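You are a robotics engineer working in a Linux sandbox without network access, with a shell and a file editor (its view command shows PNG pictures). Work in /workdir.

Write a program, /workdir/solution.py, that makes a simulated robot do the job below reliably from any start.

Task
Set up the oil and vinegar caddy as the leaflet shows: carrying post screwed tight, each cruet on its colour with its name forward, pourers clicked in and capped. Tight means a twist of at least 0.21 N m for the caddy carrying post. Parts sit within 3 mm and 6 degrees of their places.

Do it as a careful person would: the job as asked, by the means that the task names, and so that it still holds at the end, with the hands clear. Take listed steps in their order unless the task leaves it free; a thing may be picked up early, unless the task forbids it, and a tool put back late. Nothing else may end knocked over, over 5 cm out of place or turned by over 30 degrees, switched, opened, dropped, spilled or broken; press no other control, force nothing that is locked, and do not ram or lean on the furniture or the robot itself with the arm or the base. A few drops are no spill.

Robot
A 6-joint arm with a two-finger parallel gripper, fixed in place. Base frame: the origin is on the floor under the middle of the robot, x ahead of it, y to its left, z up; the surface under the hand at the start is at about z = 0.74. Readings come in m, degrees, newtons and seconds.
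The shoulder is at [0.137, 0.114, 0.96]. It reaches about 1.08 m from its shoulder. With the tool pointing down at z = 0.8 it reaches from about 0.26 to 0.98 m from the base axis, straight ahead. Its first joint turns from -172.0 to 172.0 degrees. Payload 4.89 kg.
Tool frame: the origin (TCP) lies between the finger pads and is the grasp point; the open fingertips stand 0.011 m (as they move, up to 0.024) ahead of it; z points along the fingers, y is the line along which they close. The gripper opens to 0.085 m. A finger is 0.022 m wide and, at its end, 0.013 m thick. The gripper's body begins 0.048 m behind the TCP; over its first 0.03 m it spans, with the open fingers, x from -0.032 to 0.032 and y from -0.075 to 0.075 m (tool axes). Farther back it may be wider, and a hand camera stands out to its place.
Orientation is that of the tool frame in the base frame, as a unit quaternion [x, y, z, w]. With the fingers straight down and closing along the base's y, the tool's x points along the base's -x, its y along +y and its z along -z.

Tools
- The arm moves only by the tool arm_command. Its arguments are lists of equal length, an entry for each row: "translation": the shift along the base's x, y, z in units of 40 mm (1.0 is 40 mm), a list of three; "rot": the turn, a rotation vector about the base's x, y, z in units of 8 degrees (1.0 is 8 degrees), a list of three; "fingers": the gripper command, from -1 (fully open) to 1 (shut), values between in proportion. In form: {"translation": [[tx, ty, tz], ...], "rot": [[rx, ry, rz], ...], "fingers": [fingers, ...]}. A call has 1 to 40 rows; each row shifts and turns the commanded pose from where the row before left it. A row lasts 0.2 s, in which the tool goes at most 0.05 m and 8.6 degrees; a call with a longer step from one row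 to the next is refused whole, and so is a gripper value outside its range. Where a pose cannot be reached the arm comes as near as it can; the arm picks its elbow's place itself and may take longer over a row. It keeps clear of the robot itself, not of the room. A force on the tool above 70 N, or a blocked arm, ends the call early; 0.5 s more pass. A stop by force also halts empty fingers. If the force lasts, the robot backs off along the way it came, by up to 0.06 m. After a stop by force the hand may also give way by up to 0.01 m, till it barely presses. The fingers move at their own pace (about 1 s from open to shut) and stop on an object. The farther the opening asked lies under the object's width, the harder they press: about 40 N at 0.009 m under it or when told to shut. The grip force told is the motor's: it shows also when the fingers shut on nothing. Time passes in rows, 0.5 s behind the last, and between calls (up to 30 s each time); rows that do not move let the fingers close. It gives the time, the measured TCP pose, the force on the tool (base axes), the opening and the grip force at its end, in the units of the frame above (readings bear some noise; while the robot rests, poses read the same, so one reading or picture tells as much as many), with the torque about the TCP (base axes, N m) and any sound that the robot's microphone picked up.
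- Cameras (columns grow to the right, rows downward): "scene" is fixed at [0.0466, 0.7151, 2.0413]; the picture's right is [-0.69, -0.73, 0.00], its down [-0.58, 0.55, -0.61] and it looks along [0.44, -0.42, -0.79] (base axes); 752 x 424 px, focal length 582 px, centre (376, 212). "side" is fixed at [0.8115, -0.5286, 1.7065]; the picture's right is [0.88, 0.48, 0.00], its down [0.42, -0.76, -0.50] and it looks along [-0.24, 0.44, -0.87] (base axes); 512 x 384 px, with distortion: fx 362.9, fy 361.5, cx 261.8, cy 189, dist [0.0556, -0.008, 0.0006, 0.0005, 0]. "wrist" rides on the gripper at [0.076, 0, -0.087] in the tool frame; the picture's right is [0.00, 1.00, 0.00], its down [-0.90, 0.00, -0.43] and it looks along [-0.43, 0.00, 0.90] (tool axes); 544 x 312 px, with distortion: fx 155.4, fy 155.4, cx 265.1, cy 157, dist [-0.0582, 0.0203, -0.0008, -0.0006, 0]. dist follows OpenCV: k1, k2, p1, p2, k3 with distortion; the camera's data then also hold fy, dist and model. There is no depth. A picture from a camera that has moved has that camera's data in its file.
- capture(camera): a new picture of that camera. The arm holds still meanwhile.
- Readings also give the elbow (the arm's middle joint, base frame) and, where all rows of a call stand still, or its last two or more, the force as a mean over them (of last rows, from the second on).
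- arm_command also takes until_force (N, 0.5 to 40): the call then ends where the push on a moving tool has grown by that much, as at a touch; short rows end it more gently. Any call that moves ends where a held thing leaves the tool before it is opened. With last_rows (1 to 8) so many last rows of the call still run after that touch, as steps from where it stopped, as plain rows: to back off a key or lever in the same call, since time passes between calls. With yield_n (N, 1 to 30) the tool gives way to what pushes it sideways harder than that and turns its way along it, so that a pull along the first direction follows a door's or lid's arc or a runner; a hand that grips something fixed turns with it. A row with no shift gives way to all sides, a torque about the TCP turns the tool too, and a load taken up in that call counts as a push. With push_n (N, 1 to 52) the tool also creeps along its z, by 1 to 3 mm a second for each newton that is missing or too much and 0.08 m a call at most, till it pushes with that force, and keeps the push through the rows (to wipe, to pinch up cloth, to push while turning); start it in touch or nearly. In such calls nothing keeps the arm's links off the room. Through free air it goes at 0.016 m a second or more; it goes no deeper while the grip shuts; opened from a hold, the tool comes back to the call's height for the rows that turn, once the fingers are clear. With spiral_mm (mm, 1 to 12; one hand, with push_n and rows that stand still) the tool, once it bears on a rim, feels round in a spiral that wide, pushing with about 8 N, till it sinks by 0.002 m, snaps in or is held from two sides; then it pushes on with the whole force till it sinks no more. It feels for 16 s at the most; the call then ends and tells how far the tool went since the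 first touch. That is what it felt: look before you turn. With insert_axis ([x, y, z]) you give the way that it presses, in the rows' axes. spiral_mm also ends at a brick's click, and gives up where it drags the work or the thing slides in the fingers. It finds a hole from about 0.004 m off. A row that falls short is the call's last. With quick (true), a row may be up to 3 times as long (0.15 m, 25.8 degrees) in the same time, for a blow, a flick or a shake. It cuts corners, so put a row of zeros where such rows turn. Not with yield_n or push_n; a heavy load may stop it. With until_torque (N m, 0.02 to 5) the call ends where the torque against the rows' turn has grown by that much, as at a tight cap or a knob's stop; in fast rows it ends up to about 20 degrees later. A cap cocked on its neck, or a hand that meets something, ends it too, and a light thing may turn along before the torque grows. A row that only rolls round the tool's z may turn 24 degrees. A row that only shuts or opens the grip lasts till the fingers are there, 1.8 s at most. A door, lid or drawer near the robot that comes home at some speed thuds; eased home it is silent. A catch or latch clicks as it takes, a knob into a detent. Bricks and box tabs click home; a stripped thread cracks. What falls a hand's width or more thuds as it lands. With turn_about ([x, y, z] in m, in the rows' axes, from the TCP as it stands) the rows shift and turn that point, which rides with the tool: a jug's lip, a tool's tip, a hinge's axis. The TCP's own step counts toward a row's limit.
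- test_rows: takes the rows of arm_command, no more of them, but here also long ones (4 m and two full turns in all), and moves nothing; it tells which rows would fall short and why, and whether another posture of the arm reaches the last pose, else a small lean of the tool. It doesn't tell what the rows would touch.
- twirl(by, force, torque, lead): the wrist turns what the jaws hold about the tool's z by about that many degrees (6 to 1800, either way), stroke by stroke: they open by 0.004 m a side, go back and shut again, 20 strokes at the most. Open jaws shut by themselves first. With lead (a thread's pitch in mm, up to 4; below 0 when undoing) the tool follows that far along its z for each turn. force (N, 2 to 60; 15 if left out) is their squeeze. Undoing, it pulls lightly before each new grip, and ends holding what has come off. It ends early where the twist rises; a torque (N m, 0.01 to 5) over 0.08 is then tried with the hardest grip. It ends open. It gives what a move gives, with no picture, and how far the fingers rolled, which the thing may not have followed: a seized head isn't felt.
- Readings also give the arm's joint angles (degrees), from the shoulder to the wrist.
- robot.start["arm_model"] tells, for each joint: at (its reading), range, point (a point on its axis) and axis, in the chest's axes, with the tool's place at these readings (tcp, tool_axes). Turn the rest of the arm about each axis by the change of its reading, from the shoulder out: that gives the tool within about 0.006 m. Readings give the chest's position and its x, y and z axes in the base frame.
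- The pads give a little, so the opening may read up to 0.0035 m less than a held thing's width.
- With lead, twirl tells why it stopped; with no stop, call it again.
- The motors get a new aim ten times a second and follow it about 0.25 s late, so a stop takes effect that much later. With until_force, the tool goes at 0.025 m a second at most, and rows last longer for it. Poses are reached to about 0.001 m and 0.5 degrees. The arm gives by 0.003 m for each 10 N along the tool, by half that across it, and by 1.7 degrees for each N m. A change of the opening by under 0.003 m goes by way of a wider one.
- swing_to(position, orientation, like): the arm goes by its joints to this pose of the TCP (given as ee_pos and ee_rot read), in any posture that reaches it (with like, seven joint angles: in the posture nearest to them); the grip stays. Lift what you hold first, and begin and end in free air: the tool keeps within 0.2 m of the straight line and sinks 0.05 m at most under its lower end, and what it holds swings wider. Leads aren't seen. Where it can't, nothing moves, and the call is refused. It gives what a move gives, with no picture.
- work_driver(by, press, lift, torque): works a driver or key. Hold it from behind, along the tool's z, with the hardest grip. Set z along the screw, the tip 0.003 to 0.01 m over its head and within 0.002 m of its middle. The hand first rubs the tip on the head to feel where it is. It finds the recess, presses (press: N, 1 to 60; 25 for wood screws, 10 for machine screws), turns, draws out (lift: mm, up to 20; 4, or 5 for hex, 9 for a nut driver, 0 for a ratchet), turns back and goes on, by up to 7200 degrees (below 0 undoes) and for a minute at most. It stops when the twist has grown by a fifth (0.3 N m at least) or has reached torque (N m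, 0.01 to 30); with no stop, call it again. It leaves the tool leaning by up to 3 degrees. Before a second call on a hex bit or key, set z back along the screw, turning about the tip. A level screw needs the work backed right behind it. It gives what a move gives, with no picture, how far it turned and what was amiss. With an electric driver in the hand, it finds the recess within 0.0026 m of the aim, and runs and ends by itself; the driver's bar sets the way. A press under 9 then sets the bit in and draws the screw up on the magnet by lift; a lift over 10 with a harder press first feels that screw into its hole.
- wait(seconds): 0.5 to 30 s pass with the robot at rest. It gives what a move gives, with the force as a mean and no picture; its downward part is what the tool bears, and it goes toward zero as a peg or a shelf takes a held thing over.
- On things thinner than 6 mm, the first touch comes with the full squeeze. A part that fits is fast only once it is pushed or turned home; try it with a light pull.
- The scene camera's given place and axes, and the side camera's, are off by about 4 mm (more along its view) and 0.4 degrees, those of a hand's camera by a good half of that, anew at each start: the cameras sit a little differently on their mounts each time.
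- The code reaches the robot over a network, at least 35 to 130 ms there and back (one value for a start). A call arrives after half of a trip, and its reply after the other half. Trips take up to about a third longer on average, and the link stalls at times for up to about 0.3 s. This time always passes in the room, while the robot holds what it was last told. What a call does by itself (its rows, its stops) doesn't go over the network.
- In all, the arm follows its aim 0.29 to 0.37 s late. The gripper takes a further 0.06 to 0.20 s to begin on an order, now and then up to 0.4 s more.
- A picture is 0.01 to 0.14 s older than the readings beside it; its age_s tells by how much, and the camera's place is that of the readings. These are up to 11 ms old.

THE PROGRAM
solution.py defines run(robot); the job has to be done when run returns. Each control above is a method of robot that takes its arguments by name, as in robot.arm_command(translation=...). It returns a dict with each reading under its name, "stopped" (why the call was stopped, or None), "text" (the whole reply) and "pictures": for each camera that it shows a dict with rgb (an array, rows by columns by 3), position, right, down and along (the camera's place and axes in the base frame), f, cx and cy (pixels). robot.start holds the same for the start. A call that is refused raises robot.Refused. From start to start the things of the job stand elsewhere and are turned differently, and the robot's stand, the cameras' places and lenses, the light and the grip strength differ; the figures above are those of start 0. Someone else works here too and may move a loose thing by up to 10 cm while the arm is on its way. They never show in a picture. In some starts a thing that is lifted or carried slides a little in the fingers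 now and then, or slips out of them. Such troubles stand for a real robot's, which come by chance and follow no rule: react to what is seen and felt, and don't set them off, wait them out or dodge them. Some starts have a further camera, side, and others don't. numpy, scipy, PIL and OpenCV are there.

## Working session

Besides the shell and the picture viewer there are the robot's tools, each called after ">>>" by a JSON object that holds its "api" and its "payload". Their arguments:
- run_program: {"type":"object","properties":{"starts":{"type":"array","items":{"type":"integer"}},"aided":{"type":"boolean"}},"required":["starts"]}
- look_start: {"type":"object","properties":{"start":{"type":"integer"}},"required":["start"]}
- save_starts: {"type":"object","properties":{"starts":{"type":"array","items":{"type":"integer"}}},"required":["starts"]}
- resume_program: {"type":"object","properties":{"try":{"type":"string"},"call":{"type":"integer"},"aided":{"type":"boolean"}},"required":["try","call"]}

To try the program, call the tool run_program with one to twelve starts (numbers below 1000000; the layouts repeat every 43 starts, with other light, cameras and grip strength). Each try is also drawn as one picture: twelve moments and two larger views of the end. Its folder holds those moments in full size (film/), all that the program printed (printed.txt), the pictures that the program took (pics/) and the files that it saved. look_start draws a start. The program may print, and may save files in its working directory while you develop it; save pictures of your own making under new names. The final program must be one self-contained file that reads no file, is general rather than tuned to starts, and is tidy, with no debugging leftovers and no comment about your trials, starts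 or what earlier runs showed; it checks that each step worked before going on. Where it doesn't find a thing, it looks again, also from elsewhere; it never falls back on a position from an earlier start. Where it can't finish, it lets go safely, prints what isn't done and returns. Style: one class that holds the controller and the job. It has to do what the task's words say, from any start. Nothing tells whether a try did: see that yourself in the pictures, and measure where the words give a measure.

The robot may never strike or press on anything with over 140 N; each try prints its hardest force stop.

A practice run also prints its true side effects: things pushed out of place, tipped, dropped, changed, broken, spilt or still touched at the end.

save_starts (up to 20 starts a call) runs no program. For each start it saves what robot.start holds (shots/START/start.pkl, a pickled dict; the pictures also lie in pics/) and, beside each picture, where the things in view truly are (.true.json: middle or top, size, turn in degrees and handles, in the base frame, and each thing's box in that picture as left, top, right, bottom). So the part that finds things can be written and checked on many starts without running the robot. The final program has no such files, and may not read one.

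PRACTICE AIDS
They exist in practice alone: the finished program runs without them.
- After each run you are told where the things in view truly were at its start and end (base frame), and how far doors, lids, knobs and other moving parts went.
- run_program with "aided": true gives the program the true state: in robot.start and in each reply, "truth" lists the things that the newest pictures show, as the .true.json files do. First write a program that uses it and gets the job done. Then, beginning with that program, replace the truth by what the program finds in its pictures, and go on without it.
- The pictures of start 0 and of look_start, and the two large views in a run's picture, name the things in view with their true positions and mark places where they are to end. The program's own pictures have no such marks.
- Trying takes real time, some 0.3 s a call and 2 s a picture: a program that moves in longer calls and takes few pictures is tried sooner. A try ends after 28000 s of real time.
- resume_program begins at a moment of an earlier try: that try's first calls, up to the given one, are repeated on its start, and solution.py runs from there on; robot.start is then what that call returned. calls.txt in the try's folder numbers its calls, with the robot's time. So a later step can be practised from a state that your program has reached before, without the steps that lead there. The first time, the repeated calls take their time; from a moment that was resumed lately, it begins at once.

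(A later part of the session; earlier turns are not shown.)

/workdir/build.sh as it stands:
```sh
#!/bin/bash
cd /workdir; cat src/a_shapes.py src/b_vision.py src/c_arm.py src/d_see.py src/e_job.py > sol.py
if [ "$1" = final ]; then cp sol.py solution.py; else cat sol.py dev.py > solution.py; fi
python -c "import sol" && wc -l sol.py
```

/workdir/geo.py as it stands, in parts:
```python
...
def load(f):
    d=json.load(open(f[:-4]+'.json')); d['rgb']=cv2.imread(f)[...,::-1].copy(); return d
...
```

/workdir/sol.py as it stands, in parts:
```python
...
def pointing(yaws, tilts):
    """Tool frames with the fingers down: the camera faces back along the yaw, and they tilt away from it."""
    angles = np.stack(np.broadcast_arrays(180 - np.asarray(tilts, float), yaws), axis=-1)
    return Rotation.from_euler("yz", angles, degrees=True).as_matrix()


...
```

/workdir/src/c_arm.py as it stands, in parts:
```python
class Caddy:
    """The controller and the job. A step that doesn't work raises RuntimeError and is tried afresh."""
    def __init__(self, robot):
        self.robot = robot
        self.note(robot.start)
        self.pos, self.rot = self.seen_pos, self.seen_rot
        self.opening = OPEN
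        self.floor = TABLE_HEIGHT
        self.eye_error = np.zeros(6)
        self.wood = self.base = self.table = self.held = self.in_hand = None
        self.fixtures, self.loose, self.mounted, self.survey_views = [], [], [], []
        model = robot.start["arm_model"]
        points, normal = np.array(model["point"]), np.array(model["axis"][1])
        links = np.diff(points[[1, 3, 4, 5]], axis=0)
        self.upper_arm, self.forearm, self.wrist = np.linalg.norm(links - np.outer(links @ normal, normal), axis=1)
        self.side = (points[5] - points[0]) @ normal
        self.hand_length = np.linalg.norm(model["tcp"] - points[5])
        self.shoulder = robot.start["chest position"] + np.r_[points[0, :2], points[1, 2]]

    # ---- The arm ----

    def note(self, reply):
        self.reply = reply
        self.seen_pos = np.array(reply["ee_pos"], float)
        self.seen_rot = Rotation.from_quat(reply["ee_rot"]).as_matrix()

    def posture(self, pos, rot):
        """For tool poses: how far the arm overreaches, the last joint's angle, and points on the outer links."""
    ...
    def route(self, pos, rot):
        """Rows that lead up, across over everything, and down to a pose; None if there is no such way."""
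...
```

```bash
cd /workdir && cat src/d_see.py
```

```text
    # ---- Finding things ----

    def caddy(self):
        return [self.base] + self.mounted if self.base else []

    def room(self, *left_out):
        """Everything known to stand about, but for the things named and the one in the hand."""
        items = self.caddy() + self.loose + self.fixtures
        return [item for item in items if item is not self.held and all(item is not other for other in left_out)]

    def on_table(self, points, margin=0.0):
        return (abs(local(self.table, points)[..., :2]) < np.array(TABLE) * MM / 2 - margin).all(-1)

    def find_base(self, views, centre, radius, step):
        """The base where the four coloured discs show, or None."""
        grid = plan_grid(np.r_[centre[:2], self.floor + FLAT["base"][2] * MM], radius, step)
        tones = [paint_tones(red - 0.05, yellow - 0.03) for red, yellow, _ in (log_colour(v.rgb) for v in views)]
        layers = [(np.max([mosaic([view], grid, [np.uint8(tone[colour] * 255)])[0]
                           for view, tone in zip(views, tones)], axis=0),
                   lambda x, y, at=at: contrast(np.hypot(x - at, y) < 24, np.hypot(x - at, y) < 32))
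                  for colour, at in DISCS.items()]
        score, place, yaw = best_match(grid, layers, range(0, 360, 5))
        return thing("base", [*place[:2], self.floor], turn(UP, yaw)) if score > 1.7 else None

    def learn_wood(self, views):
        """The table top's colour, from a strip round the base."""
        strip = np.concatenate([between(ring, *subdivide(ring, 5 * MM))
                                for ring in (rectangle(-200, 200, -60, 60, 0), rectangle(-230, 230, -75, 75, 0))])
        pixels = [(view, project(view, world(self.base, strip))) for view in views]
        red, yellow, light = log_colour(np.concatenate([sample(view.rgb, at)[sample(view.free, at) > 0.5]
                                                        for view, at in pixels]))
        hue = red - 0.42 * yellow
        wood = (light > np.percentile(light, 35)) & (yellow > 0.1)
        wood &= abs(hue - np.median(hue[wood])) < 0.03
        wood &= yellow >= np.percentile(yellow[wood], 65)
        self.wood = np.array([np.median(channel[wood]) for channel in (red, yellow, light)])

    def find_table(self, views):
        """The table top round the base, with its y axis pointing away from the robot, and the wall behind it."""
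        grid = plan_grid(self.base.pos, 0.85, 0.01)
        wood, _ = mosaic(views, grid, [view.tones["table"] for view in views])
        length, depth = TABLE
        ahead = heading(self.base.rot[:, 1] * np.sign(self.base.rot[:, 1] @ self.base.pos))

        def weights(x, y):
            return contrast((abs(x) < length / 2) & (abs(y) < depth / 2), (abs(x) < length / 2 + 40) & (abs(y) < depth / 2 + 40))

        _, place, yaw = best_match(grid, [(wood, weights)], ahead - 90 + np.arange(-40, 41, 2), 0.72)
        self.table = thing("table", place, turn(UP, yaw))
        align([self.table], views, [], [0.01, 0.01, 0, 0, 0, 0.03])
        return thing("wall", world(self.table, [0, depth / 2 * MM, 0]), self.table.rot)

    def find_flat(self, kind, views, others):
        """The leaflet, the holder or the loose rail, or None."""
        if kind == "leaflet":
            height, tone, yaws = 0, "table", heading(self.table.rot[:, 0]) + np.arange(-24, 25, 3)
        else:
            height, tone = (CRADLE_HEIGHT * MM, "brown") if kind == "rail" else (0, "white")
            yaws = range(0, 180, 4)

        def weights(x, y):
            if kind == "leaflet":
                return -contrast((abs(x) < LEAFLET[0]) & (y > 0) & (y < 60), (abs(x) < LEAFLET[0] + 20) & (abs(y - 15) < 45))
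            length, width, _ = FLAT[kind]
            inside = (abs(x) < length / 2) & (abs(y) < width / 2)
            for at in DISCS.values() if kind == "rail" else ():
                inside &= np.hypot(x - at, y) > HOLE_RADIUS
            return contrast(inside, (abs(x) < length / 2 + 15) & (abs(y) < width / 2 + 15))

        top = self.floor + height + (FLAT[kind][2] * MM if kind in FLAT else 0)
        grid = plan_grid(np.r_[self.table.pos[:2], top], TABLE[0] * MM / 2 + 0.03, 5 * MM)
        masks = [view.free & ~cover(view, others, 1) for view in views]
        image, seen = mosaic(views, grid, [view.tones[tone] for view in views], masks)
        inside = self.on_table(grid, 0.005)
        image = (image - 0.5) * np.minimum(seen, 1) * inside if kind == "leaflet" else image * inside
        score, place, yaw = best_match(grid, [(image, weights)], yaws)
        item = thing(kind, [*place[:2], self.floor + height], turn(UP, yaw))
        item.support, _ = align([item], views, others, [0.01, 0.01, 0.005 * (kind == "rail"), 0, 0, 0.05])
        item.likeness = score
        return item if score > 0.3 else None

    def ground_mask(self, view, others):
        """The pixels that show the table top or what lies on it, less the other things there."""
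        rows, columns = view.free.shape
        across, down = np.meshgrid(np.arange(0.5, columns, 2), np.arange(0.5, rows, 2))
        rays = np.dstack([across, down, np.ones_like(down)]) @ np.linalg.inv(view.lens).T @ view.axes
        ground = view.eye + rays * ((self.floor - view.eye[2]) / np.minimum(rays[..., 2:], -1e-6))
        mask = cv2.resize(np.uint8(self.on_table(ground, 0.004)), (columns, rows), interpolation=cv2.INTER_NEAREST)
        return mask & view.free & ~cover(view, others, 1)

    def seeds(self, views, masks, grid, tones, heights, blur):
        """Places where the views agree that something of these tones is there, the surest first."""
        images = [np.max([view.tones[tone] for tone in tones], axis=0) for view in views]
        layers = []
        for height in heights:
            share, seen = mosaic(views, grid + height * MM * UP, images, masks)
            layers.append(cv2.GaussianBlur(np.float32(share * seen / (seen + 0.3)), (0, 0), blur))
        best = np.max(layers, axis=0) * self.on_table(grid)
        peaks = (best > 0.3) & (best == cv2.dilate(best, np.ones((2 * round(1.5 * blur) + 3,) * 2)))
        points = (grid + np.take(heights, np.argmax(layers, axis=0))[..., None] * MM * UP)[peaks]
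        return points[np.argsort(-best[peaks])]

    def refine(self, part, views, others):
        """Fits a round part's outline to the views; a standing part keeps its height."""
        slack = [0.004, 0.004, 0, 0, 0, 0] if is_standing(part) else [0.004, 0.004, 0.002, 0.08, 0.08, 0.15]
        part.support, _ = align([part], views, others, slack, 5)

    def explain(self, views, masks, others, seed, kinds, colour=None):
        """The part that best explains what the nearest views show at a seed point, or None."""
        showing = [(view, mask) for view, mask in zip(views, masks)
                   if sample(view.free, project(view, seed[None]))[0] > 0.5]
        showing.sort(key=lambda pair: np.linalg.norm(pair[0].eye - seed))
        if not showing:
            return None
        views, masks = zip(*showing[:6])
        parts = [best_pose(views, masks, kind, colour, seed, self.floor, lying)
                 for kind in kinds for lying in (False, True)]
        bar = max(0.15, max(part.likeness for part in parts) - 0.35)
        parts = [part for part in parts if part.likeness > bar]
        for part in parts:
            if is_standing(part) and part.pos[2] < self.floor + 0.008:
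                part.pos[2] = self.floor
            self.refine(part, views, others)
            part.likeness = likeness(views, masks, part.kind, colour, part.pos[None], part.rot[None])[0]
            part.merit = part.likeness + part.support + 0.1 * is_standing(part)
        return max((part for part in parts if part.likeness > 0.15 and part.merit > 0.75),
                   key=lambda part: part.merit, default=None)

    def find_parts(self, views, centre, radius, known, wanted):
        """Looks for the wanted round parts, a list of (kind, colour), round a place; the large ones first."""
        grid = plan_grid(np.r_[centre[:2], self.floor], radius, 3 * MM)
        screens = [item for item in known if item.kind not in ("base", "rail", "wall")]
        found = []
        for kind, colour in wanted:
            if kind == "cruet":
                masks = [view.free & ~cover(view, [self.base] + [item for item in screens if item.kind != "holder"]
                                            + found) for view in views]
                seeds = self.seeds(views, masks, grid, [colour], [22, 50], 3)[:2]
                parts = [self.explain(views, masks, known + found, seed, [kind], colour) for seed in seeds]
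                found += sorted(filter(None, parts), key=lambda part: -part.merit)[:1]
        studs = thing("studs", self.base.pos, self.base.rot)
        if ("post", None) in wanted:
            masks = [view.free & ~cover(view, [studs] + [item for item in screens if item.kind != "holder"] + found, 1)
                     for view in views]
            ground = [self.ground_mask(view, []) & mask for view, mask in zip(views, masks)]
            seeds = self.seeds(views, ground, grid, ["dark"], [8, 16, 24, 32, 44], 1)[:8]
            parts = [self.explain(views, masks, known + found, seed, ["post"]) for seed in seeds]
            found += sorted(filter(None, parts), key=lambda part: -part.merit)[:1]
        masks = [self.ground_mask(view, [studs] + screens + found) for view in views]
        left = [kind for kind, _ in wanted if kind in ("pillar", "pourer", "cap")]
        seeds = self.seeds(views, masks, grid, ["grey"], [10, 20, 30], 1)[:3 * len(left)] if left else []
        offers = [(seed, self.explain(views, masks, known + found, seed, sorted(set(left)))) for seed in seeds]
        while left and (offers := [offer for offer in offers if offer[1]]):
            offers.sort(key=lambda offer: -offer[1].merit)
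            part = offers[0][1]
            if part.kind in left:
                left.remove(part.kind)
                found.append(part)
                masks = [mask & ~cover(view, [part]) for view, mask in zip(views, masks)]
            for index, (seed, other) in enumerate(offers):
                if left and (other.kind not in left or np.linalg.norm(middle_of(other) - middle_of(part)) < 0.035):
                    offers[index] = seed, self.explain(views, masks, known + found, seed, sorted(set(left)))
        return found

    def get_bearings(self):
        """Finds the base and the table, and measures how the hand's camera sits on its mount."""
        views = [make_view(picture) for name, picture in self.robot.start["pictures"].items() if name != "wrist"]
        self.glide(np.r_[self.pos[:2], max(self.pos[2], self.floor + 0.33)])
        for bearing in (0, -35, 35, -70, 70, None):
            self.base = self.find_base(views, [0.45, 0], 0.66, 0.006) if views else None
            if self.base:
                break
            if bearing is None:
                raise RuntimeError("the base is nowhere to be seen")
            self.travel(turn(UP, bearing) @ [0.48, 0, self.floor + 0.36], pointing(bearing, 15))
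            views = [self.snap(), make_view(self.robot.capture(camera="scene")["pictures"]["scene"])]
        ahead = self.base.rot[:, 1] * np.sign(self.base.rot[:, 1] @ self.base.pos)
        yaw, views = heading(ahead), []
        for aside, tilt in ((-0.28, 20), (0, 20), (0, 0), (0.28, 20)):
            rot = pointing(yaw, tilt)
            self.travel(self.base.pos + aside * np.cross(UP, ahead) - 0.02 * ahead + 0.32 * UP, rot)
            views.append(self.snap())
        self.base = self.find_base(views, self.base.pos, 0.3, 0.004) or self.base
        self.learn_wood(views)
        for view in views:
            add_tones(view, self.wood)
        self.fixtures = [self.find_table(views)]
        self.fixtures += filter(None, [self.find_flat("leaflet", views, [self.base])])
        ends = world(self.base, np.array([[DISCS["green"], 0, 22], [DISCS["red"], 0, 22]]) * MM)
        for aside, back, height, turned in ((-0.03, 0.03, 0.25, 0), (0, 0.16, 0.21, 0), (0.1, 0, 0.25, 75),
                                            (0, -0.06, 0.25, 150), (-0.1, 0, 0.25, -75)):
            eye = self.base.pos - aside * np.cross(UP, ahead) - back * ahead + height * UP
            views.append(self.look(ends, eye, yaw + turned, 20))
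        align([self.base], views, [], [0.01, 0.01, 0, 0, 0, 0.05], 10)
        for reach in (7, 4):
            support, error = align([self.base], views, [], [0.005, 0.005, 0.003, 0, 0, 0.02] + [0.003] * 3 + [0.005] * 3, reach)
            self.eye_error = self.eye_error + error
        if support < 0.4:
            raise RuntimeError("the base doesn't fit its pictures")
        self.floor = self.base.pos[2]

    def survey(self, shift=0.0):
        """Looks over the whole table and notes afresh where everything stands."""
        self.opening, self.survey_views = OPEN, []
        views, yaw = self.survey_views, heading(self.table.rot[:, 1])
        for row, (middle, back, height) in enumerate(((-0.21, 0.02, 0.27), (-0.02, 0.07, 0.27), (0.17, 0.14, 0.26))):
            for along in (np.linspace(-0.5, 0.5, 7) + shift)[::1 if row % 2 else -1]:
                strip = world(self.table, [[along, middle - 0.09, 0], [along, middle + 0.09, 0]])
                views.append(self.look(strip, world(self.table, [along, middle - back, height]), yaw, 20))
        self.fit_caddy(views, True)
        rail_loose = all(item.kind != "rail" for item in self.mounted)
        self.fixtures, self.loose = [self.find_table(views)], []
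        for kind in ("leaflet", "holder") + ("rail",) * rail_loose:
            item = self.find_flat(kind, views, self.caddy() + self.fixtures[1:])
            (self.loose if kind == "rail" else self.fixtures).extend(filter(None, [item]))
        wanted = [(kind, colour if kind == "cruet" else None) for kind, colour, _ in STEPS if kind != "rail"]
        for item in self.mounted:
            if item.kind != "rail":
                wanted.remove((item.kind, item.colour if item.kind == "cruet" else None))
        self.loose += self.find_parts(views, self.table.pos, TABLE[0] * MM / 2 + 0.02, self.room(), wanted)

    def fit_caddy(self, views, search):
        """Fits the base and all that is on it to the views. Returns whether it was found."""
        caddy = self.caddy()
        poses = [(item.pos, item.rot) for item in caddy]
        others = self.loose if not self.held else [self.carried()] + [item for item in self.loose if item is not self.held]
        if align(caddy, views, others, [0.002, 0.002, 0, 0, 0, 0.01])[0] > 0.45:
            return True
        for item, (pos, rot) in zip(caddy, poses):
            item.pos, item.rot = pos, rot
        found = search and self.find_base(views, self.base.pos, 0.3, 0.004)
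        if not found:
            return False
        rot = found.rot @ self.base.rot.T
        for item in caddy[::-1]:
            item.pos, item.rot = found.pos + rot @ (item.pos - self.base.pos), rot @ item.rot
        align(caddy, views, others, [0.006, 0.006, 0, 0, 0, 0.05], 10)
        return self.fit_caddy(views, False)
```

```bash
cd /workdir && cat src/e_job.py; cat dev.py
```

```text
    # ---- Picking and placing ----

    def inspect(self, part):
        """Looks at a loose part closely and notes its exact pose. Returns the pictures."""
        others = self.room(part)
        if part.kind == "rail":
            ends = world(part, np.outer([-0.17, 0, 0.17], [1, 0, 0]))
            ahead = self.table.rot[:, 1]
            views = [self.look(ends, part.pos + 0.23 * UP + offset, heading(ahead))
                     for offset in (0.07 * part.rot[:, 0], -0.07 * part.rot[:, 0] - 0.1 * ahead)]
            align([part], views, others, [0.005, 0.005, 0, 0, 0, 0.03], 8)
            if align([part], views, others, [0.002, 0.002, 0.001, 0, 0, 0.01], 4)[0] < 0.4:
                raise RuntimeError("the rail isn't where it was")
            return views
        views = self.look_round(part, 2 if is_standing(part) and part.kind != "pourer" else 3)
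        screens = [item for item in others if item.kind not in ("base", "rail", "wall")]
        screens.append(thing("studs", self.base.pos, self.base.rot))
        small = part.kind in ("pillar", "pourer", "cap")
        masks = [self.ground_mask(view, screens) if small else
                 view.free & ~cover(view, [item for item in screens if item.kind != "holder"]) for view in views]
        seed = middle_of(part) if small or not is_standing(part) else part.pos + 0.02 * UP
        found = self.explain(views, masks, others, seed, ("cap", "pillar", "pourer") if small else [part.kind], part.colour)
        if not found:
            raise RuntimeError(f"the {part.kind} isn't where it was")
        vars(part).update(vars(found))
        return views

    def grasps(self, part, tilts):
        """The grasps with these tilts that the arm reaches, each with the gap that it leaves round the hand."""
        heights, width, bite = GRIPS[part.kind]
        width, lying = width * MM, not is_standing(part)
        if part.kind == "rail":
            yaws, centres = heading(part.rot[:, 0]) + np.array([0, 180]), [[x, 0, heights[0]] for x in (0, -25, 25)]
        else:
            yaws = heading(part.rot[:, 2]) + np.array([0, 180]) if lying else YAWS
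            centres = [[0, 0, height] for height in heights[:2 if lying else 1]]
        scene, found = obstacles(self.room(part)), []
        for (rank, centre), yaw, tilt in product(enumerate(centres), yaws, tilts):
            point, rot = world(part, np.array(centre) * MM), pointing(yaw, tilt)
            depth = 0.012 if lying else bite * MM + 0.006 * abs(np.sin(np.radians(tilt)))
            pos = point - rot @ pad_point(width, tilt, min(depth, point[2] - self.floor - 0.0025))
            if not (self.can_reach(pos, rot) and self.can_reach(pos + 0.03 * UP, rot)):
                continue
            if (hand_of(round(width / MM))[1] @ rot[2])[hand_of(round(width / MM))[1][:, 2] < -0.04].min() + pos[2] < self.floor + 0.006:
                continue
            for spare in (0.016, 0.009):
                gap = min(self.clearance(scene, pos, rot, opening, 0.012) for opening in (width + spare, width))
                found.append(SimpleNamespace(pos=pos, rot=rot, opening=width + spare, gap=gap, cost=(
                    rank / 2 + abs(tilt) / 30 + (spare < 0.01) - gap / 0.003 + self.effort(pos, rot))))
                if gap > 0.006:
                    break
        return sorted((grasp for grasp in found if grasp.gap > 0.001), key=lambda grasp: grasp.cost)

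    def effort(self, pos, rot):
        """A small cost for rolling the wrist far from where it is, or toward the end of its range."""
        roll, now = self.posture(pos, rot)[1], self.posture(self.pos, self.rot)[1]
        return abs(roll - now) / 400 + abs(roll) / 400

    @staticmethod
    def held_by(part, pos, rot):
        """The part's pose in the tool frame when the tool is at this pose."""
        return thing(part.kind, (part.pos - pos) @ rot, rot.T @ part.rot, part.colour)

    def placings(self, load, goal, turns, opening):
        """Tool poses that bring a load to the goal, turned about the vertical by each of these angles."""
        scene, found = obstacles(self.room()), []
        for angle in turns:
            rot = turn(UP, angle) @ goal.rot @ load.rot.T
            pos = goal.pos - rot @ load.pos
            if self.can_reach(pos, rot) and self.can_reach(pos + 0.06 * UP, rot):
                gap = self.clearance(scene, pos, rot, opening, 0.012)
                if gap > 0.002 and (hand_of(round(opening / MM))[1] @ rot[2]).min() + pos[2] > self.floor + 0.002:
                    found.append(SimpleNamespace(pos=pos, rot=rot, angle=angle, cost=self.effort(pos, rot) - gap / 0.004))
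        return sorted(found, key=lambda placing: placing.cost)

    def pick(self, part, grasp, views):
        """Grips a part after a last look at it from close by, and lifts it a little."""
        self.opening = grasp.opening
        rise = world(part, skin_of(part.kind))[:, 2].max() + 0.045 - grasp.pos[2]
        self.travel(grasp.pos + max(rise, 0.04) * UP, grasp.rot)
        last, before = self.snap(), middle_of(part)
        others = self.room(part)
        if align([thing(part.kind, part.pos, part.rot)], [last], others, np.full(6, 1e-4), 3)[0] < 0.15:
            raise RuntimeError(f"the {part.kind} isn't where it was")
        if part.kind != "rail":
            self.refine(part, views + [last], others)
        pos = grasp.pos + middle_of(part) - before
        self.glide(pos + 0.03 * UP)
        if self.glide(pos, step=0.002, until_force=6) and self.seen_pos[2] > pos[2] + 0.002:
            raise RuntimeError(f"the hand met something on its way to the {part.kind}")
        self.set_fingers(0.0)
        self.stay(2)
        width = self.reply["gripper_width"]
        if not -0.006 < width - GRIPS[part.kind][1] * MM < 0.003:
            raise RuntimeError(f"the fingers didn't get the {part.kind}")
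        load = self.held_by(part, self.seen_pos, self.seen_rot)
        load.pos[1] = 0
        askew = load.rot[:, 0 if part.kind == "rail" else 2]
        straight = unit(askew * [1, 0, 1])
        load.rot = Rotation.from_rotvec(np.cross(askew, straight)).as_matrix() @ load.rot
        self.held, self.in_hand, self.held_width = part, load, width

    def lift(self, height):
        self.glide(self.pos + 0.012 * UP, step=0.003)
        self.glide(self.pos + (height - 0.012) * UP, step=0.01)

    def let_go(self):
        """Opens the fingers and draws the hand up and off. Returns the part, now where it was put."""
        part, put = self.held, self.carried()
        part.pos, part.rot = put.pos, put.rot
        self.held = self.in_hand = None
        self.set_fingers(self.held_width + 0.014)
        self.lift(0.045)
        self.opening = OPEN
        return part

    def free_spots(self, part):
        """Places on the table with room round them, the best first."""
        grid = world(self.table, plan_grid(np.zeros(3), 0.56, 0.035).reshape(-1, 3))
        radius = np.linalg.norm(grid[:, :2], axis=1)
        grid = grid[self.on_table(grid, 0.07) & (radius > 0.45) & (radius < 0.88)]
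        scene = obstacles(self.room(part))
        gaps = np.array([distance(scene, point + np.outer([0.005, 0.02], UP), 0.1) for point in grid])
        order = np.argsort(np.linalg.norm(grid - part.pos, axis=1) / 8 - gaps)
        return grid[order][gaps[order] > 0.035]

    def stand_aside(self, part, views):
        """Stands a part up on a free spot, from where it can be gripped from above."""
        lying = not is_standing(part)
        grasps = self.grasps(part, (-52, -45, -38, 38, 45, 52) if lying else (0, -12, 12, -22, 22, -32, 32, -42, 42))
        if lying:
            grasps = [grasp for grasp in grasps if grasp.rot[:, 2] @ part.rot[:, 2] < -0.3]
        for spot, grasp in product(self.free_spots(part)[:12], grasps[:6]):
            goal = thing(part.kind, spot, np.eye(3))
            self.loose.remove(part)
            placings = self.placings(self.held_by(part, grasp.pos, grasp.rot), goal, YAWS[::2], grasp.opening)
            self.loose.append(part)
            if placings:
                break
        else:
            return False
        self.pick(part, grasp, views)
        self.lift(0.04)
        self.put_down(goal)
        return True

    def put_down(self, goal):
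        """Sets the held part on the table."""
        placings = self.placings(self.in_hand, goal, YAWS, self.held_width + 0.014)
        if not placings:
            raise RuntimeError(f"there is no room to put the {goal.kind} down")
        self.travel(placings[0].pos + 0.025 * UP, placings[0].rot)
        if not self.glide(placings[0].pos - 0.008 * UP, step=0.001, until_force=2):
            raise RuntimeError(f"the {goal.kind} didn't reach the table")
        part = self.let_go()
        part.pos[2], part.rot = self.floor, turn(UP, heading(part.rot[:, 0]))

    def make_room(self, point, spared):
        """Moves away the loose part that is most in the hand's way at a point."""
        near = [item for item in self.loose if item.kind in ROUND and item is not spared]
        near.sort(key=lambda item: np.linalg.norm(flat(middle_of(item) - point)) - length_of(item.kind) / 2)
        if not any(self.stand_aside(item, self.inspect(item)) for item in near[:2]):
            raise RuntimeError("there is no room for the hand")

    def clear_caddy(self):
        """Takes off whatever has come to lie on the base or the rail."""
        for part in [item for item in self.loose if item.kind in ROUND]:
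            points = world(part, skin_of(part.kind))
            covered = [item for item in self.room() if item.kind in ("base", "rail") and
                       (abs(local(item, points)[:, :2]) < np.array(FLAT[item.kind][:2]) * MM / 2 - MM).all(1).any()]
            if covered and not self.stand_aside(part, self.inspect(part)):
                self.make_room(middle_of(part), part)
                raise RuntimeError(f"the {part.kind} lies on the {covered[0].kind}")

    # ---- The job ----

    def seat_of(self, kind, colour, at):
        """Where a part belongs; pourers and caps go by where their cruet stands."""
        pos = world(self.base, np.array([at, 0, SEATS[kind]]) * MM)
        if kind in ("pourer", "cap"):
            pos[:2] = self.fitted("cruet", at).pos[:2]
        return thing(kind, pos + (kind == "post") * THREAD_DEPTH * UP, self.base.rot, colour)

    def fitted(self, kind, at):
        return next((item for item in self.mounted if item.kind == kind and item.at == at), None)

    def turns_for(self, kind):
        return {"cruet": [0], "rail": [0, 180]}.get(kind, YAWS)

    def fetch(self, kind, colour, at):
        """Picks up a part of this kind so that it can be set in from above."""
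        for _ in range(8):
            parts = [item for item in self.loose if item.kind == kind and (kind != "cruet" or item.colour == colour)]
            if not parts:
                raise RuntimeError(f"no {kind} is to be seen")
            choices = [(self.grasps(item, [0]) if is_standing(item) else [], item) for item in parts]
            part = min(choices, key=lambda choice: choice[0][0].cost if choice[0] else 99)[1]
            views = self.inspect(part)
            if part.kind != kind:
                continue
            grasps = self.grasps(part, [0]) if is_standing(part) else []
            if not grasps:
                if kind == "rail" or not self.stand_aside(part, views):
                    self.make_room(middle_of(part), part)
                continue
            if kind == "cruet":
                self.find_name(part, views)
            goal = self.seat_of(kind, colour, at)
            for turns in (self.turns_for(kind), YAWS) if kind == "cruet" else [self.turns_for(kind)]:
                for grasp in grasps if len(turns) < 3 else grasps[:1]:
                    if self.placings(self.held_by(part, grasp.pos, grasp.rot), goal, turns, grasp.opening):
                        self.pick(part, grasp, views)
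                        return self.lift(0.035)
            self.make_room(goal.pos, part)
        raise RuntimeError(f"the {kind} can't be gripped from above")

    def find_name(self, cruet, views):
        """Looks at a loose cruet from the sides till it has seen which way the name faces."""
        views = list(views)
        earlier = [view for view in self.survey_views if np.linalg.norm(view.eye - cruet.pos) < 0.4]
        for _ in range(3):
            if read_name(cruet, views + earlier, self.room(cruet)) > 0.3:
                return
            views.append(self.look_at_name(cruet, (-25, 0, 25)))
        read_name(cruet, views + earlier, self.room(cruet))

    def look_at_name(self, cruet, angles):
        front = world(cruet, np.array([[0, -24, 40], [0, -24, 80]]) * MM)
        return self.look(front, [world(cruet, turn(UP, angle) @ [0, -0.16, 0.19]) for angle in angles])

    def set_in(self, kind, colour, at):
        """Brings the held part to its seat, after a look at the caddy, and presses it home."""
        goal = self.seat_of(kind, colour, at)
        ahead = self.table.rot[:, 1]
        middle = world(self.base, np.array([[0.6 * at - 70, 0, 22], [0.6 * at + 70, 0, 22]]) * MM)
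        eye = middle.mean(0) + (0.25 + max(goal.pos[2] - self.floor - 0.08, 0)) * UP
        view = self.look(middle, eye - (0.11 if kind == "rail" else 0.02) * ahead, heading(ahead) + 90 * (kind == "rail"))
        if not self.fit_caddy([view], True):
            raise RuntimeError("the caddy isn't where it was")
        goal = self.seat_of(kind, colour, at)
        opening = self.held_width + 0.014
        placings = self.placings(self.in_hand, goal, self.turns_for(kind), opening)
        if kind == "cruet" and not placings:
            placings = sorted(self.placings(self.in_hand, goal, YAWS, opening), key=lambda p: abs(wrap(p.angle)))
        if kind == "rail":
            placings.sort(key=lambda placing: placing.angle)
        if not placings:
            raise RuntimeError(f"there is no room to set the {kind} in")
        pos, rot = placings[0].pos, placings[0].rot
        depth, push = FITS[kind]
        self.travel(pos + (depth * MM + 0.02) * UP, rot)
        self.glide(pos + (depth * MM + 0.006) * UP, step=0.002)
        if not self.glide(pos - 0.006 * UP, step=0.001, until_force=4):
            raise RuntimeError(f"the {kind} met nothing at its seat")
        clicked = "snap" in self.reply["text"]
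        for _ in range(2):
            if self.seen_pos[2] > pos[2] + 0.0015:
                self.stay(3, push_n=push, spiral_mm=4)
                clicked |= "snap" in self.reply["text"]
        if kind in ("pillar", "rail", "pourer"):
            self.stay(4, push_n=push)
            clicked |= "snap" in self.reply["text"]
        self.miss = self.seen_pos[2] - pos[2]
        if self.miss > 0.004 and not clicked:
            raise RuntimeError(f"the {kind} doesn't go in")
        return clicked

    def check_seat(self, part, goal):
        """Looks whether a part that was let go sits at its seat, and if so counts it to the caddy."""
        self.loose.remove(part)
        upright = turn(UP, heading(part.rot[:, 0]))
        part.pos, part.rot = goal.pos.copy(), upright
        others = self.room()
        self.mounted.append(part)
        if part.kind == "rail":
            ends = world(part, np.outer([-0.17, 0, 0.17], [1, 0, 0]))
            ahead = self.table.rot[:, 1]
            views = [self.look(ends, part.pos + 0.2 * UP - back * ahead, heading(ahead)) for back in (0.0, 0.15)]
            part.support, _ = align([part], views, others, [0.002, 0.002, 0.002, 0, 0.01, 0.01])
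            sits = part.support > 0.4
        else:
            views = self.look_round(part, 2)
            part.support, _ = align([part], views, others, [0.002, 0.002, 0.002, 0, 0, 0])
            part.likeness = likeness(views, [view.free for view in views], part.kind, part.colour, part.pos[None],
                                     part.rot[None])[0]
            sits = part.support > 0.25
        self.offset = part.pos - goal.pos
        if not sits or np.linalg.norm(self.offset) > 0.0055:
            self.mounted.remove(part)
            raise RuntimeError(f"the {part.kind} doesn't sit in its place")
        part.pos[2] = goal.pos[2]

    def screw_tight(self, post):
        """Runs the held post down its thread, then feels that it takes the twist that the task asks for."""
        pos, rot = self.seen_pos, self.seen_rot
        self.held = self.in_hand = None
        for _ in range(4):
            self.note(self.robot.twirl(by=1800, force=15, torque=TWIST, lead=1.0))
            self.pos, self.rot, self.opening = self.seen_pos, self.seen_rot, self.reply["gripper_width"]
            if "twist" in (self.reply["stopped"] or "") and self.twist_taken() > TIGHT + 0.04:
                break
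        else:
            raise RuntimeError("the post doesn't get tight")
        self.lift(0.045)
        self.opening = OPEN
        post.rot = np.eye(3)

    def twist_taken(self):
        """Grips the post and turns on slowly. Returns the twist that it bears, in N m."""
        opening = self.opening
        self.set_fingers(0.0)
        self.stay(2)
        angles = -0.7 * np.arange(1, 31)
        self.send([self.pos] * 30, turn(np.outer(angles, UP), 1) @ self.rot, until_torque=TWIST)
        twists = []
        for _ in range(4):
            self.note(self.robot.wait(seconds=0.5))
            twists.append(self.reply["wrist_torque"][2])
        self.set_fingers(opening)
        self.twist = np.mean(twists)
        return abs(self.twist)

    def face_forward(self, cruet):
        """Reads the name of a cruet in the caddy and turns it, in its hole, till the name faces the front."""
        for _ in range(6):
            views = [self.look_at_name(cruet, [angle]) for angle in (-25, 25)]
            self.refine(cruet, views, self.room(cruet))
            sure = read_name(cruet, views, self.room(cruet)) > 0.15
            error = wrap(heading(self.base.rot[:, 0]) - heading(cruet.rot[:, 0]))
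            self.name_error = error, sure
            if sure and abs(error) < 2.5:
                return
            if abs(error) < 2.5:
                continue
            for share in (1, 0.7, 0.45, 0.25):
                goal = thing("cruet", cruet.pos, turn(UP, share * error) @ cruet.rot)
                self.mounted.remove(cruet)
                moves = [(grasp, placing) for grasp in self.grasps(cruet, [0])[:20] for placing in
                         self.placings(self.held_by(cruet, grasp.pos, grasp.rot), goal, [0], grasp.opening)
                         if abs(self.posture(placing.pos, placing.rot)[1] - self.posture(grasp.pos, grasp.rot)[1]) < 181]
                self.mounted.append(cruet)
                if moves:
                    break
            else:
                raise RuntimeError("there is no room to turn the cruet")
            grasp, placing = min(moves, key=lambda move: move[0].cost + move[1].cost)
            self.pick(cruet, grasp, views)
            start = self.pos
            self.glide(start + 0.003 * UP, step=0.001)
            self.glide(self.pos, turn(UP, share * error) @ self.rot)
            self.glide(start - 0.004 * UP, step=0.001, until_force=3)
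            self.let_go()
            cruet.pos[2], cruet.rot = goal.pos[2], turn(UP, heading(cruet.rot[:, 0]))
        raise RuntimeError("the cruet's name doesn't come to face the front")

    def mount(self, kind, colour, at):
        """Does one step of the leaflet."""
        if not self.fitted(kind, at):
            self.clear_caddy()
            self.fetch(kind, colour, at)
            part = self.held
            clicked = self.set_in(kind, colour, at)
            goal = self.seat_of(kind, colour, at)
            if kind == "post":
                self.screw_tight(part)
                goal.pos -= THREAD_DEPTH * UP
            else:
                self.let_go()
            part.at = at
            self.check_seat(part, goal)
        if kind == "cruet":
            self.face_forward(self.fitted(kind, at))

    def recover(self, attempt):
        """Gets the hand free and empty, and looks over the table again."""
        if self.held and self.reply["gripper_width"] > self.held_width - 0.005:
            self.lift(0.06)
            self.put_down(thing(self.held.kind, self.free_spots(self.held)[0], np.eye(3)))
        else:
            self.held = self.in_hand = None
            self.set_fingers(min(self.reply["gripper_width"] + 0.014, OPEN))
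            self.lift(0.05)
        self.survey(0.05 * (attempt % 3 - 1))

    def work(self):
        self.get_bearings()
        self.survey()
        for kind, colour, at in STEPS:
            for attempt in range(5):
                try:
                    self.mount(kind, colour, at)
                    break
                except RuntimeError as trouble:
                    print(f"Trouble: {trouble}.")
                    self.recover(attempt)
            else:
                print("not done")
                return


def run(robot):
    Caddy(robot).work()


# ======== development hooks (not part of the final program) ========
import pickle as _pk, time as _tm, traceback as _tb
_log=open('log.txt','w'); _shots=open('shots.pk','wb'); _n=[0,0]; _truth={}
np.set_printoptions(precision=1,suppress=True,linewidth=250)
def _P(*a): print(f'[{_n[0]}|{_n[1]}]',*a,file=_log,flush=True)
class _Rb:
    def __init__(s,r): s.r=r; s.start=r.start; s.Refused=r.Refused
    def __getattr__(s,k):
        def f(**kw):
            rep=getattr(s.r,k)(**kw); _n[0]+=1
            if k=='capture':
                c=dict(rep['pictures'][kw['camera']]); j=s.job
                c.update(truth=rep.get('truth'),ee_pos=j.seen_pos,ee_rot=j.seen_rot,w=j.reply['gripper_width'],eye_error=j.eye_error,wood=j.wood,floor=j.floor,call=_n[0],
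                         items=[(i.kind,i.colour,i.pos.copy(),i.rot.copy()) for i in j.room()],held=j.held and (j.held.kind,j.held.colour,j.in_hand.pos,j.in_hand.rot),who=[x.name for x in _tb.extract_stack() if x.name in vars(Caddy)])
                _pk.dump(c,_shots); _shots.flush(); _n[1]+=1
                if rep.get('truth') is not None: _truth['now']=rep['truth']
            else:
                ex=[l for l in rep['text'].split('\n') if l.split(':')[0] not in('time','ee_pos','ee_rot','force','wrist_torque','gripper_width','finger_force','joint angles','elbow','chest position','chest axes',"joints allow a turn about the tool's z of",'truth','mean force','stops so far')]
                opt={a:b for a,b in kw.items() if a not in('translation','rot','fingers')}
                if ex or (opt and k!='wait'): _P('     .',k if k!='arm_command' else '',opt,np.array(rep['ee_pos'])*1e3,'F',rep['force'],'w',rep['gripper_width'],' | '.join(l.split('; the commanded')[0] for l in ex).replace('the force on the tool changed by as much as was asked','touch')[:300])
            return rep
        return f
def _err(p):
    T=[t for t in _truth.get('now',[]) if t['name'].split()[-1]==p.kind and (p.kind!='cruet' or p.colour in t['name'])]
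    m=middle_of(p)+(p.kind=='rail')*.0035*UP+(p.kind=='base')*.036*UP; s=f"{p.kind}{'-'+p.colour if p.colour else ''}@{m*1e3} t{np.degrees(np.arccos(min(p.rot[2,2],1))):.0f} L{getattr(p,'likeness',0):.2f} S{getattr(p,'support',0):.2f}"
    if T:
        t=min(T,key=lambda t:np.linalg.norm(t['centre']-m)); s+=f" err{(m-t['centre'])*1e3} t{t['tilt']}"
        if p.kind in('cruet','rail','base'): s+=f" dyaw {wrap(heading(p.rot[:,0])-t['yaw']):.1f}"
    return s
def _wrap(name,after):
    f=getattr(Caddy,name)
    def g(s,*a,**k):
        try: r=f(s,*a,**k)
        except Exception as e:
            if not getattr(e,'_s',0): _P('!!',name,repr(e),'' if type(e) is RuntimeError else _tb.format_exc(),_tb.extract_tb(e.__traceback__)[-1].name); e._s=1
            raise
        m=after(s,a,r)
        if m is not None: _P(name,m)
        return r
    setattr(Caddy,name,g)
def _sv(s,a,r):
    _truth['now']=s.robot.r.capture(camera='scene').get('truth') or []; _n[0]+=1
    return f'{len(s.loose)} loose, fixtures {[i.kind for i in s.fixtures]} cpu {_tm.process_time():.0f}\n    '+'\n    '.join(_err(p) for p in [s.base]+s.loose)
_wrap('get_bearings',lambda s,a,r:f'eye {s.eye_error[:3]*1e3} {np.degrees(s.eye_error[3:])*10} floor {s.floor:.4f} wood {s.wood*100} {[i.kind for i in s.fixtures]}')
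_wrap('survey',_sv)
_wrap('inspect',lambda s,a,r:_err(a[0]))
_wrap('pick',lambda s,a,r:f"{a[0].kind} gap {a[1].gap*1e3:.0f} tilt {np.degrees(np.arccos(-a[1].rot[2,2])):.0f} w {s.held_width*1e3:.1f} F {s.reply['finger_force']} inhand {s.in_hand.pos*1e3}")
_wrap('put_down',lambda s,a,r:f'{a[0].kind} {a[0].pos*1e3}')
_wrap('find_name',lambda s,a,r:_err(a[0]))
_wrap('set_in',lambda s,a,r:f'{a} miss {s.miss*1e3:.1f} click {r} '+_err(s.base))
_wrap('check_seat',lambda s,a,r:f'off {s.offset*1e3} '+_err(a[0]))
_wrap('twist_taken',lambda s,a,r:f'{s.twist:.3f}')
_wrap('face_forward',lambda s,a,r:f'{s.name_error} '+_err(a[0]))
_wrap('mount',lambda s,a,r:f"{a} t {s.reply['time']} cpu {_tm.process_time():.0f}")
_wrap('recover',lambda s,a,r:None)
_wrap('make_room',lambda s,a,r:'')
def run(robot):
    rb=_Rb(robot); job=Caddy(rb); rb.job=job
    try: job.work()
    except Exception as e: _P('FATAL',_tb.format_exc()); print('FATAL',repr(e))
    _P('end cpu',_tm.process_time())
```

```bash
cd /workdir && cat > t16.py <<'E'
import pickle,numpy as np
np.set_printoptions(precision=4,suppress=True,linewidth=200)
for s in (0,2,5,16):
    st=pickle.load(open(f'shots/{s}/start.pkl','rb'))
    m=st['arm_model']
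    if s==0: print(m.keys(), st.keys())
    print(s, st['joint angles'], st['chest position'], st['ee_pos'])
    P=np.array(m['point']);A=np.array(m['axis'])
    print(np.c_[P,A]); print(m['tcp'], np.array(m['tool_axes']).ravel(), m['range'])
E
python t16.py
```

```text
dict_keys(['at', 'range', 'point', 'axis', 'slides', 'tcp', 'tool_axes']) dict_keys(['stopped', 'text', 'time', 'ee_pos', 'ee_rot', 'force', 'wrist_torque', 'gripper_width', 'finger_force', 'joint angles', 'elbow', 'chest position', 'chest axes', 'pictures', 'arm_model'])
0 [-34.1, 8.9, 0.0, 87.3, 96.2, 90.0, -34.1] [-0.0001, -0.0, 0.9601] [0.5953, -0.1995, 1.0958]
[[ 0.06    0.      0.      0.      0.      1.    ]
 [ 0.1373  0.1143  0.      0.56    0.8285  0.    ]
 [ 0.1373  0.1143  0.      0.      0.      0.    ]
 [ 0.1181 -0.0308  0.4199  0.56    0.8285  0.    ]
 [ 0.441  -0.2491  0.3778 -0.56   -0.8285  0.    ]
 [ 0.5121 -0.1439  0.3778 -0.8285  0.56   -0.0001]
 [ 0.595  -0.1999  0.2778  0.0001 -0.0001 -1.    ]]
[0.595, -0.1999, 0.1358] [-1.     -0.0004 -0.0001 -0.0004  1.     -0.0001  0.0001 -0.0001 -1.    ] [[-170.0, 170.0], [-95.0, 112.0], [0.0, 0.0], [2.0, 164.0], [-66.0, 273.0], [-170.0, 170.0], [-175.0, 175.0]]
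2 [-105.7, 2.6, 0.0, 93.7, 96.3, 90.0, -105.7] [0.0, 0.0, 0.9601] [0.051, -0.5262, 1.0997]
[[ 0.06    0.      0.      0.      0.      1.    ]
 [ 0.1928 -0.0374  0.      0.9625 -0.2711  0.    ]
 [ 0.1928 -0.0374  0.      0.      0.      0.    ]
 [ 0.0615 -0.0204  0.4246  0.9625 -0.2711  0.    ]
 [-0.0441 -0.3955  0.3818 -0.9625  0.2711  0.    ]
 [ 0.0781 -0.4299  0.3818  0.2711  0.9625 -0.0001]
 [ 0.051  -0.5262  0.2818  0.     -0.0001 -1.    ]]
[0.051, -0.5262, 0.1398] [-1.      0.0001  0.      0.0001  1.     -0.0001  0.     -0.0001 -1.    ] [[-170.0, 170.0], [-95.0, 112.0], [0.0, 0.0], [2.0, 164.0], [-66.0, 273.0], [-170.0, 170.0], [-175.0, 175.0]]
5 [34.3, 9.4, 0.0, 93.4, 102.8, 90.0, 34.3] [0.0, -0.0, 0.9599] [0.4408, 0.4214, 1.0505]
[[ 0.06    0.      0.      0.      0.      1.    ]
 [-0.0177  0.114   0.     -0.563   0.8264  0.    ]
 [-0.0177  0.114   0.      0.      0.      0.    ]
 [ 0.1136  0.045   0.4192 -0.563   0.8264  0.    ]
 [ 0.4296  0.2602  0.3325  0.563  -0.8264  0.    ]
 [ 0.3581  0.3652  0.3325 -0.8264 -0.563   0.0001]
 [ 0.4407  0.4215  0.2325 -0.0001  0.     -1.    ]]
[0.4407, 0.4215, 0.0904] [-1.      0.      0.0001  0.      1.      0.     -0.0001  0.     -1.    ] [[-170.0, 170.0], [-95.0, 112.0], [0.0, 0.0], [2.0, 164.0], [-66.0, 273.0], [-170.0, 170.0], [-175.0, 175.0]]
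16 [-7.8, 0.4, 0.0, 103.9, 104.3, 90.0, -7.8] [0.0, 0.0002, 0.96] [0.5565, 0.0675, 1.0459]
[[ 0.06    0.      0.      0.      0.      1.    ]
 [ 0.0786  0.1367  0.      0.1351  0.9908  0.    ]
 [ 0.0786  0.1367  0.      0.      0.      0.    ]
 [ 0.0639  0.0065  0.425   0.1351  0.9908  0.    ]
 [ 0.4402 -0.0448  0.3281 -0.1351 -0.9908  0.    ]
 [ 0.4574  0.0811  0.3281 -0.9908  0.1351  0.0001]
 [ 0.5565  0.0676  0.2281 -0.0001  0.0001 -1.    ]]
[0.5565, 0.0676, 0.0861] [-1.      0.      0.0001  0.      1.      0.0001 -0.0001  0.0001 -1.    ] [[-170.0, 170.0], [-95.0, 112.0], [0.0, 0.0], [2.0, 164.0], [-66.0, 273.0], [-170.0, 170.0], [-175.0, 175.0]]
```

```bash
cd /workdir && python - <<'E'
import re
p='src/c_arm.py'; s=open(p).read()
a=s.index('        model = robot.start["arm_model"]'); b=s.index('    # ---- The arm ----')
s=s[:a]+'''        model = robot.start["arm_model"]
        points, axes = np.array(model["point"]), np.array(model["axis"])
        links = np.diff(points[[1, 3, 4]], axis=0)
        self.upper_arm, self.forearm = np.linalg.norm(np.cross(links, axes[1]), axis=1)
        self.side = (points[5] - points[0]) @ axes[1]
        self.wrist = abs((points[6] - points[5]) @ axes[5])
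        self.hand_length = (model["tcp"] - points[5]) @ axes[6]
        self.shoulder = robot.start["chest position"] + np.r_[points[0, :2], points[1, 2]]

'''+s[b:]
open(p,'w').write(s)
E
./build.sh; cat > t16.py <<'E'
import pickle,numpy as np
from sol import *
np.set_printoptions(precision=4,suppress=True,linewidth=200)
for s in (0,2,5,16):
    st=pickle.load(open(f'shots/{s}/start.pkl','rb'))
    c=Caddy(SimpleNamespace(start=st))
    print(c.upper_arm,c.forearm,c.side,c.wrist,c.hand_length,c.shoulder, c.posture(c.pos,c.rot)[:2], st['joint angles'])
    for y in (0,90,170,-90):
        r=c.route(np.array([.6,.1,.95]), pointing(y,20)); print(y, c.posture(np.array([.6,.1,.95]), pointing(y,20))[1], None if r is None else len(r[0]))
E
python t16.py
```

```text
1476 sol.py
0.4249572161201201 0.3920377422053201 0.13395485000000001 0.10003264999999999 0.24201389 [0.0599 0.     0.9601] (np.float64(-0.2133360299985333), np.float64(-33.995457567607296)) [-34.1, 8.9, 0.0, 87.3, 96.2, 90.0, -34.1]
0 -4.035149576231568 18
90 -103.30215253079585 22
170 -174.81408476835855 None
-90 95.43457514530652 22
0.4250144706909619 0.3920051831230481 0.13396714 0.10002556 0.24200962999999998 [0.06   0.     0.9601] (np.float64(-0.24570115107712698), np.float64(-105.72717601788482)) [-105.7, 2.6, 0.0, 93.7, 96.3, 90.0, -105.7]
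0 -4.0375122846574145 33
90 -103.30592156526235 33
170 -174.81584059813423 None
-90 95.43404349211282 33
0.4249288591535727 0.3920069809476157 0.13397098000000007 0.09996753999999998 0.24209174000000003 [0.06   0.     0.9599] (np.float64(-0.24371983857529644), np.float64(34.25392644284311)) [34.3, 9.4, 0.0, 93.4, 102.8, 90.0, 34.3]
0 -4.038226369758562 19
90 -103.30953992271905 21
170 -174.81641559323967 None
-90 95.43669598729296 21
0.4249973054083021 0.3919352725664984 0.13404262 0.10002213000000001 0.24198873999999998 [0.06   0.0002 0.96  ] (np.float64(-0.3009358515116636), np.float64(-7.797924122109444)) [-7.8, 0.4, 0.0, 103.9, 104.3, 90.0, -7.8]
0 -4.070477384275848 11
90 -103.33645452341665 21
170 -174.839952284964 None
-90 95.40306513331697 21
```

>>> {"api": "run_program", "payload": {"starts": [0], "aided": true}}

```text
start 0: the program ran to its end; ended at 1067 s after 490 calls; force stops 0; side effects: none; picture: runs/015_start0/film.png
truly, at the start (base frame, m): cruet caddy base middle [0.544, 0.123, 0.776], turned 89.0 degrees; black caddy pillar middle [0.587, -0.096, 0.76], turned -129.0 degrees; black caddy pillar middle [0.818, -0.177, 0.76], turned -151.0 degrees; caddy guard rail middle [0.734, 0.207, 0.757], turned -91.0 degrees; green cruet middle [0.728, 0.55, 0.801], turned -105.0 degrees; white dust cap middle [0.529, -0.128, 0.754], turned -2.0 degrees; yellow cruet middle [0.545, 0.456, 0.801], turned 4.0 degrees; white dust cap middle [0.91, -0.321, 0.754], turned -85.0 degrees; blue cruet middle [0.647, 0.506, 0.801], turned 22.0 degrees; white dust cap middle [0.511, -0.248, 0.754], turned -173.0 degrees; red cruet middle [0.658, 0.349, 0.801], turned -5.0 degrees; white dust cap middle [0.689, -0.021, 0.754],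 turned 61.0 degrees; caddy carrying post middle [0.774, -0.234, 0.804], turned 161.0 degrees; steel pourer middle [0.569, -0.347, 0.764], turned -150.0 degrees; steel pourer middle [0.882, -0.232, 0.764], turned 109.0 degrees; steel pourer middle [0.65, -0.341, 0.764], turned -171.0 degrees
truly, at the end (base frame, m): cruet caddy base middle [0.543, 0.052, 0.776], turned 89.0 degrees; black caddy pillar middle [0.542, -0.116, 0.782], turned -105.0 degrees; black caddy pillar middle [0.545, 0.22, 0.782], turned -57.0 degrees; caddy guard rail middle [0.543, 0.052, 0.798], turned -91.0 degrees; green cruet middle [0.728, 0.55, 0.801], turned -105.0 degrees; white dust cap middle [0.526, -0.234, 0.754], turned -16.0 degrees; yellow cruet middle [0.545, 0.456, 0.801], turned 4.0 degrees; white dust cap middle [0.91, -0.321, 0.754], turned -85.0 degrees; blue cruet middle [0.647, 0.506, 0.801], turned 22.0 degrees; white dust cap middle [0.511, -0.248, 0.754], turned -173.0 degrees; red cruet middle [0.658, 0.349, 0.801], turned -5.0 degrees; white dust cap middle [0.689, -0.021, 0.754], turned 61.0 degrees; caddy carrying post middle [0.543, 0.052, 0.866], turned 132.0 degrees; steel pourer middle [0.569, -0.347, 0.764], turned -150.0 degrees; steel pourer middle [0.882, -0.232, 0.764], turned 109.0 degrees; steel pourer middle [0.65, -0.341, 0.764], turned -171.0 degrees
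Trouble: the fingers didn't get the rail.
Trouble: the post doesn't get tight.
Trouble: the post isn't where it was.
Trouble: the post isn't where it was.
Trouble: no post is to be seen.
Trouble: the post isn't where it was.
not done
```

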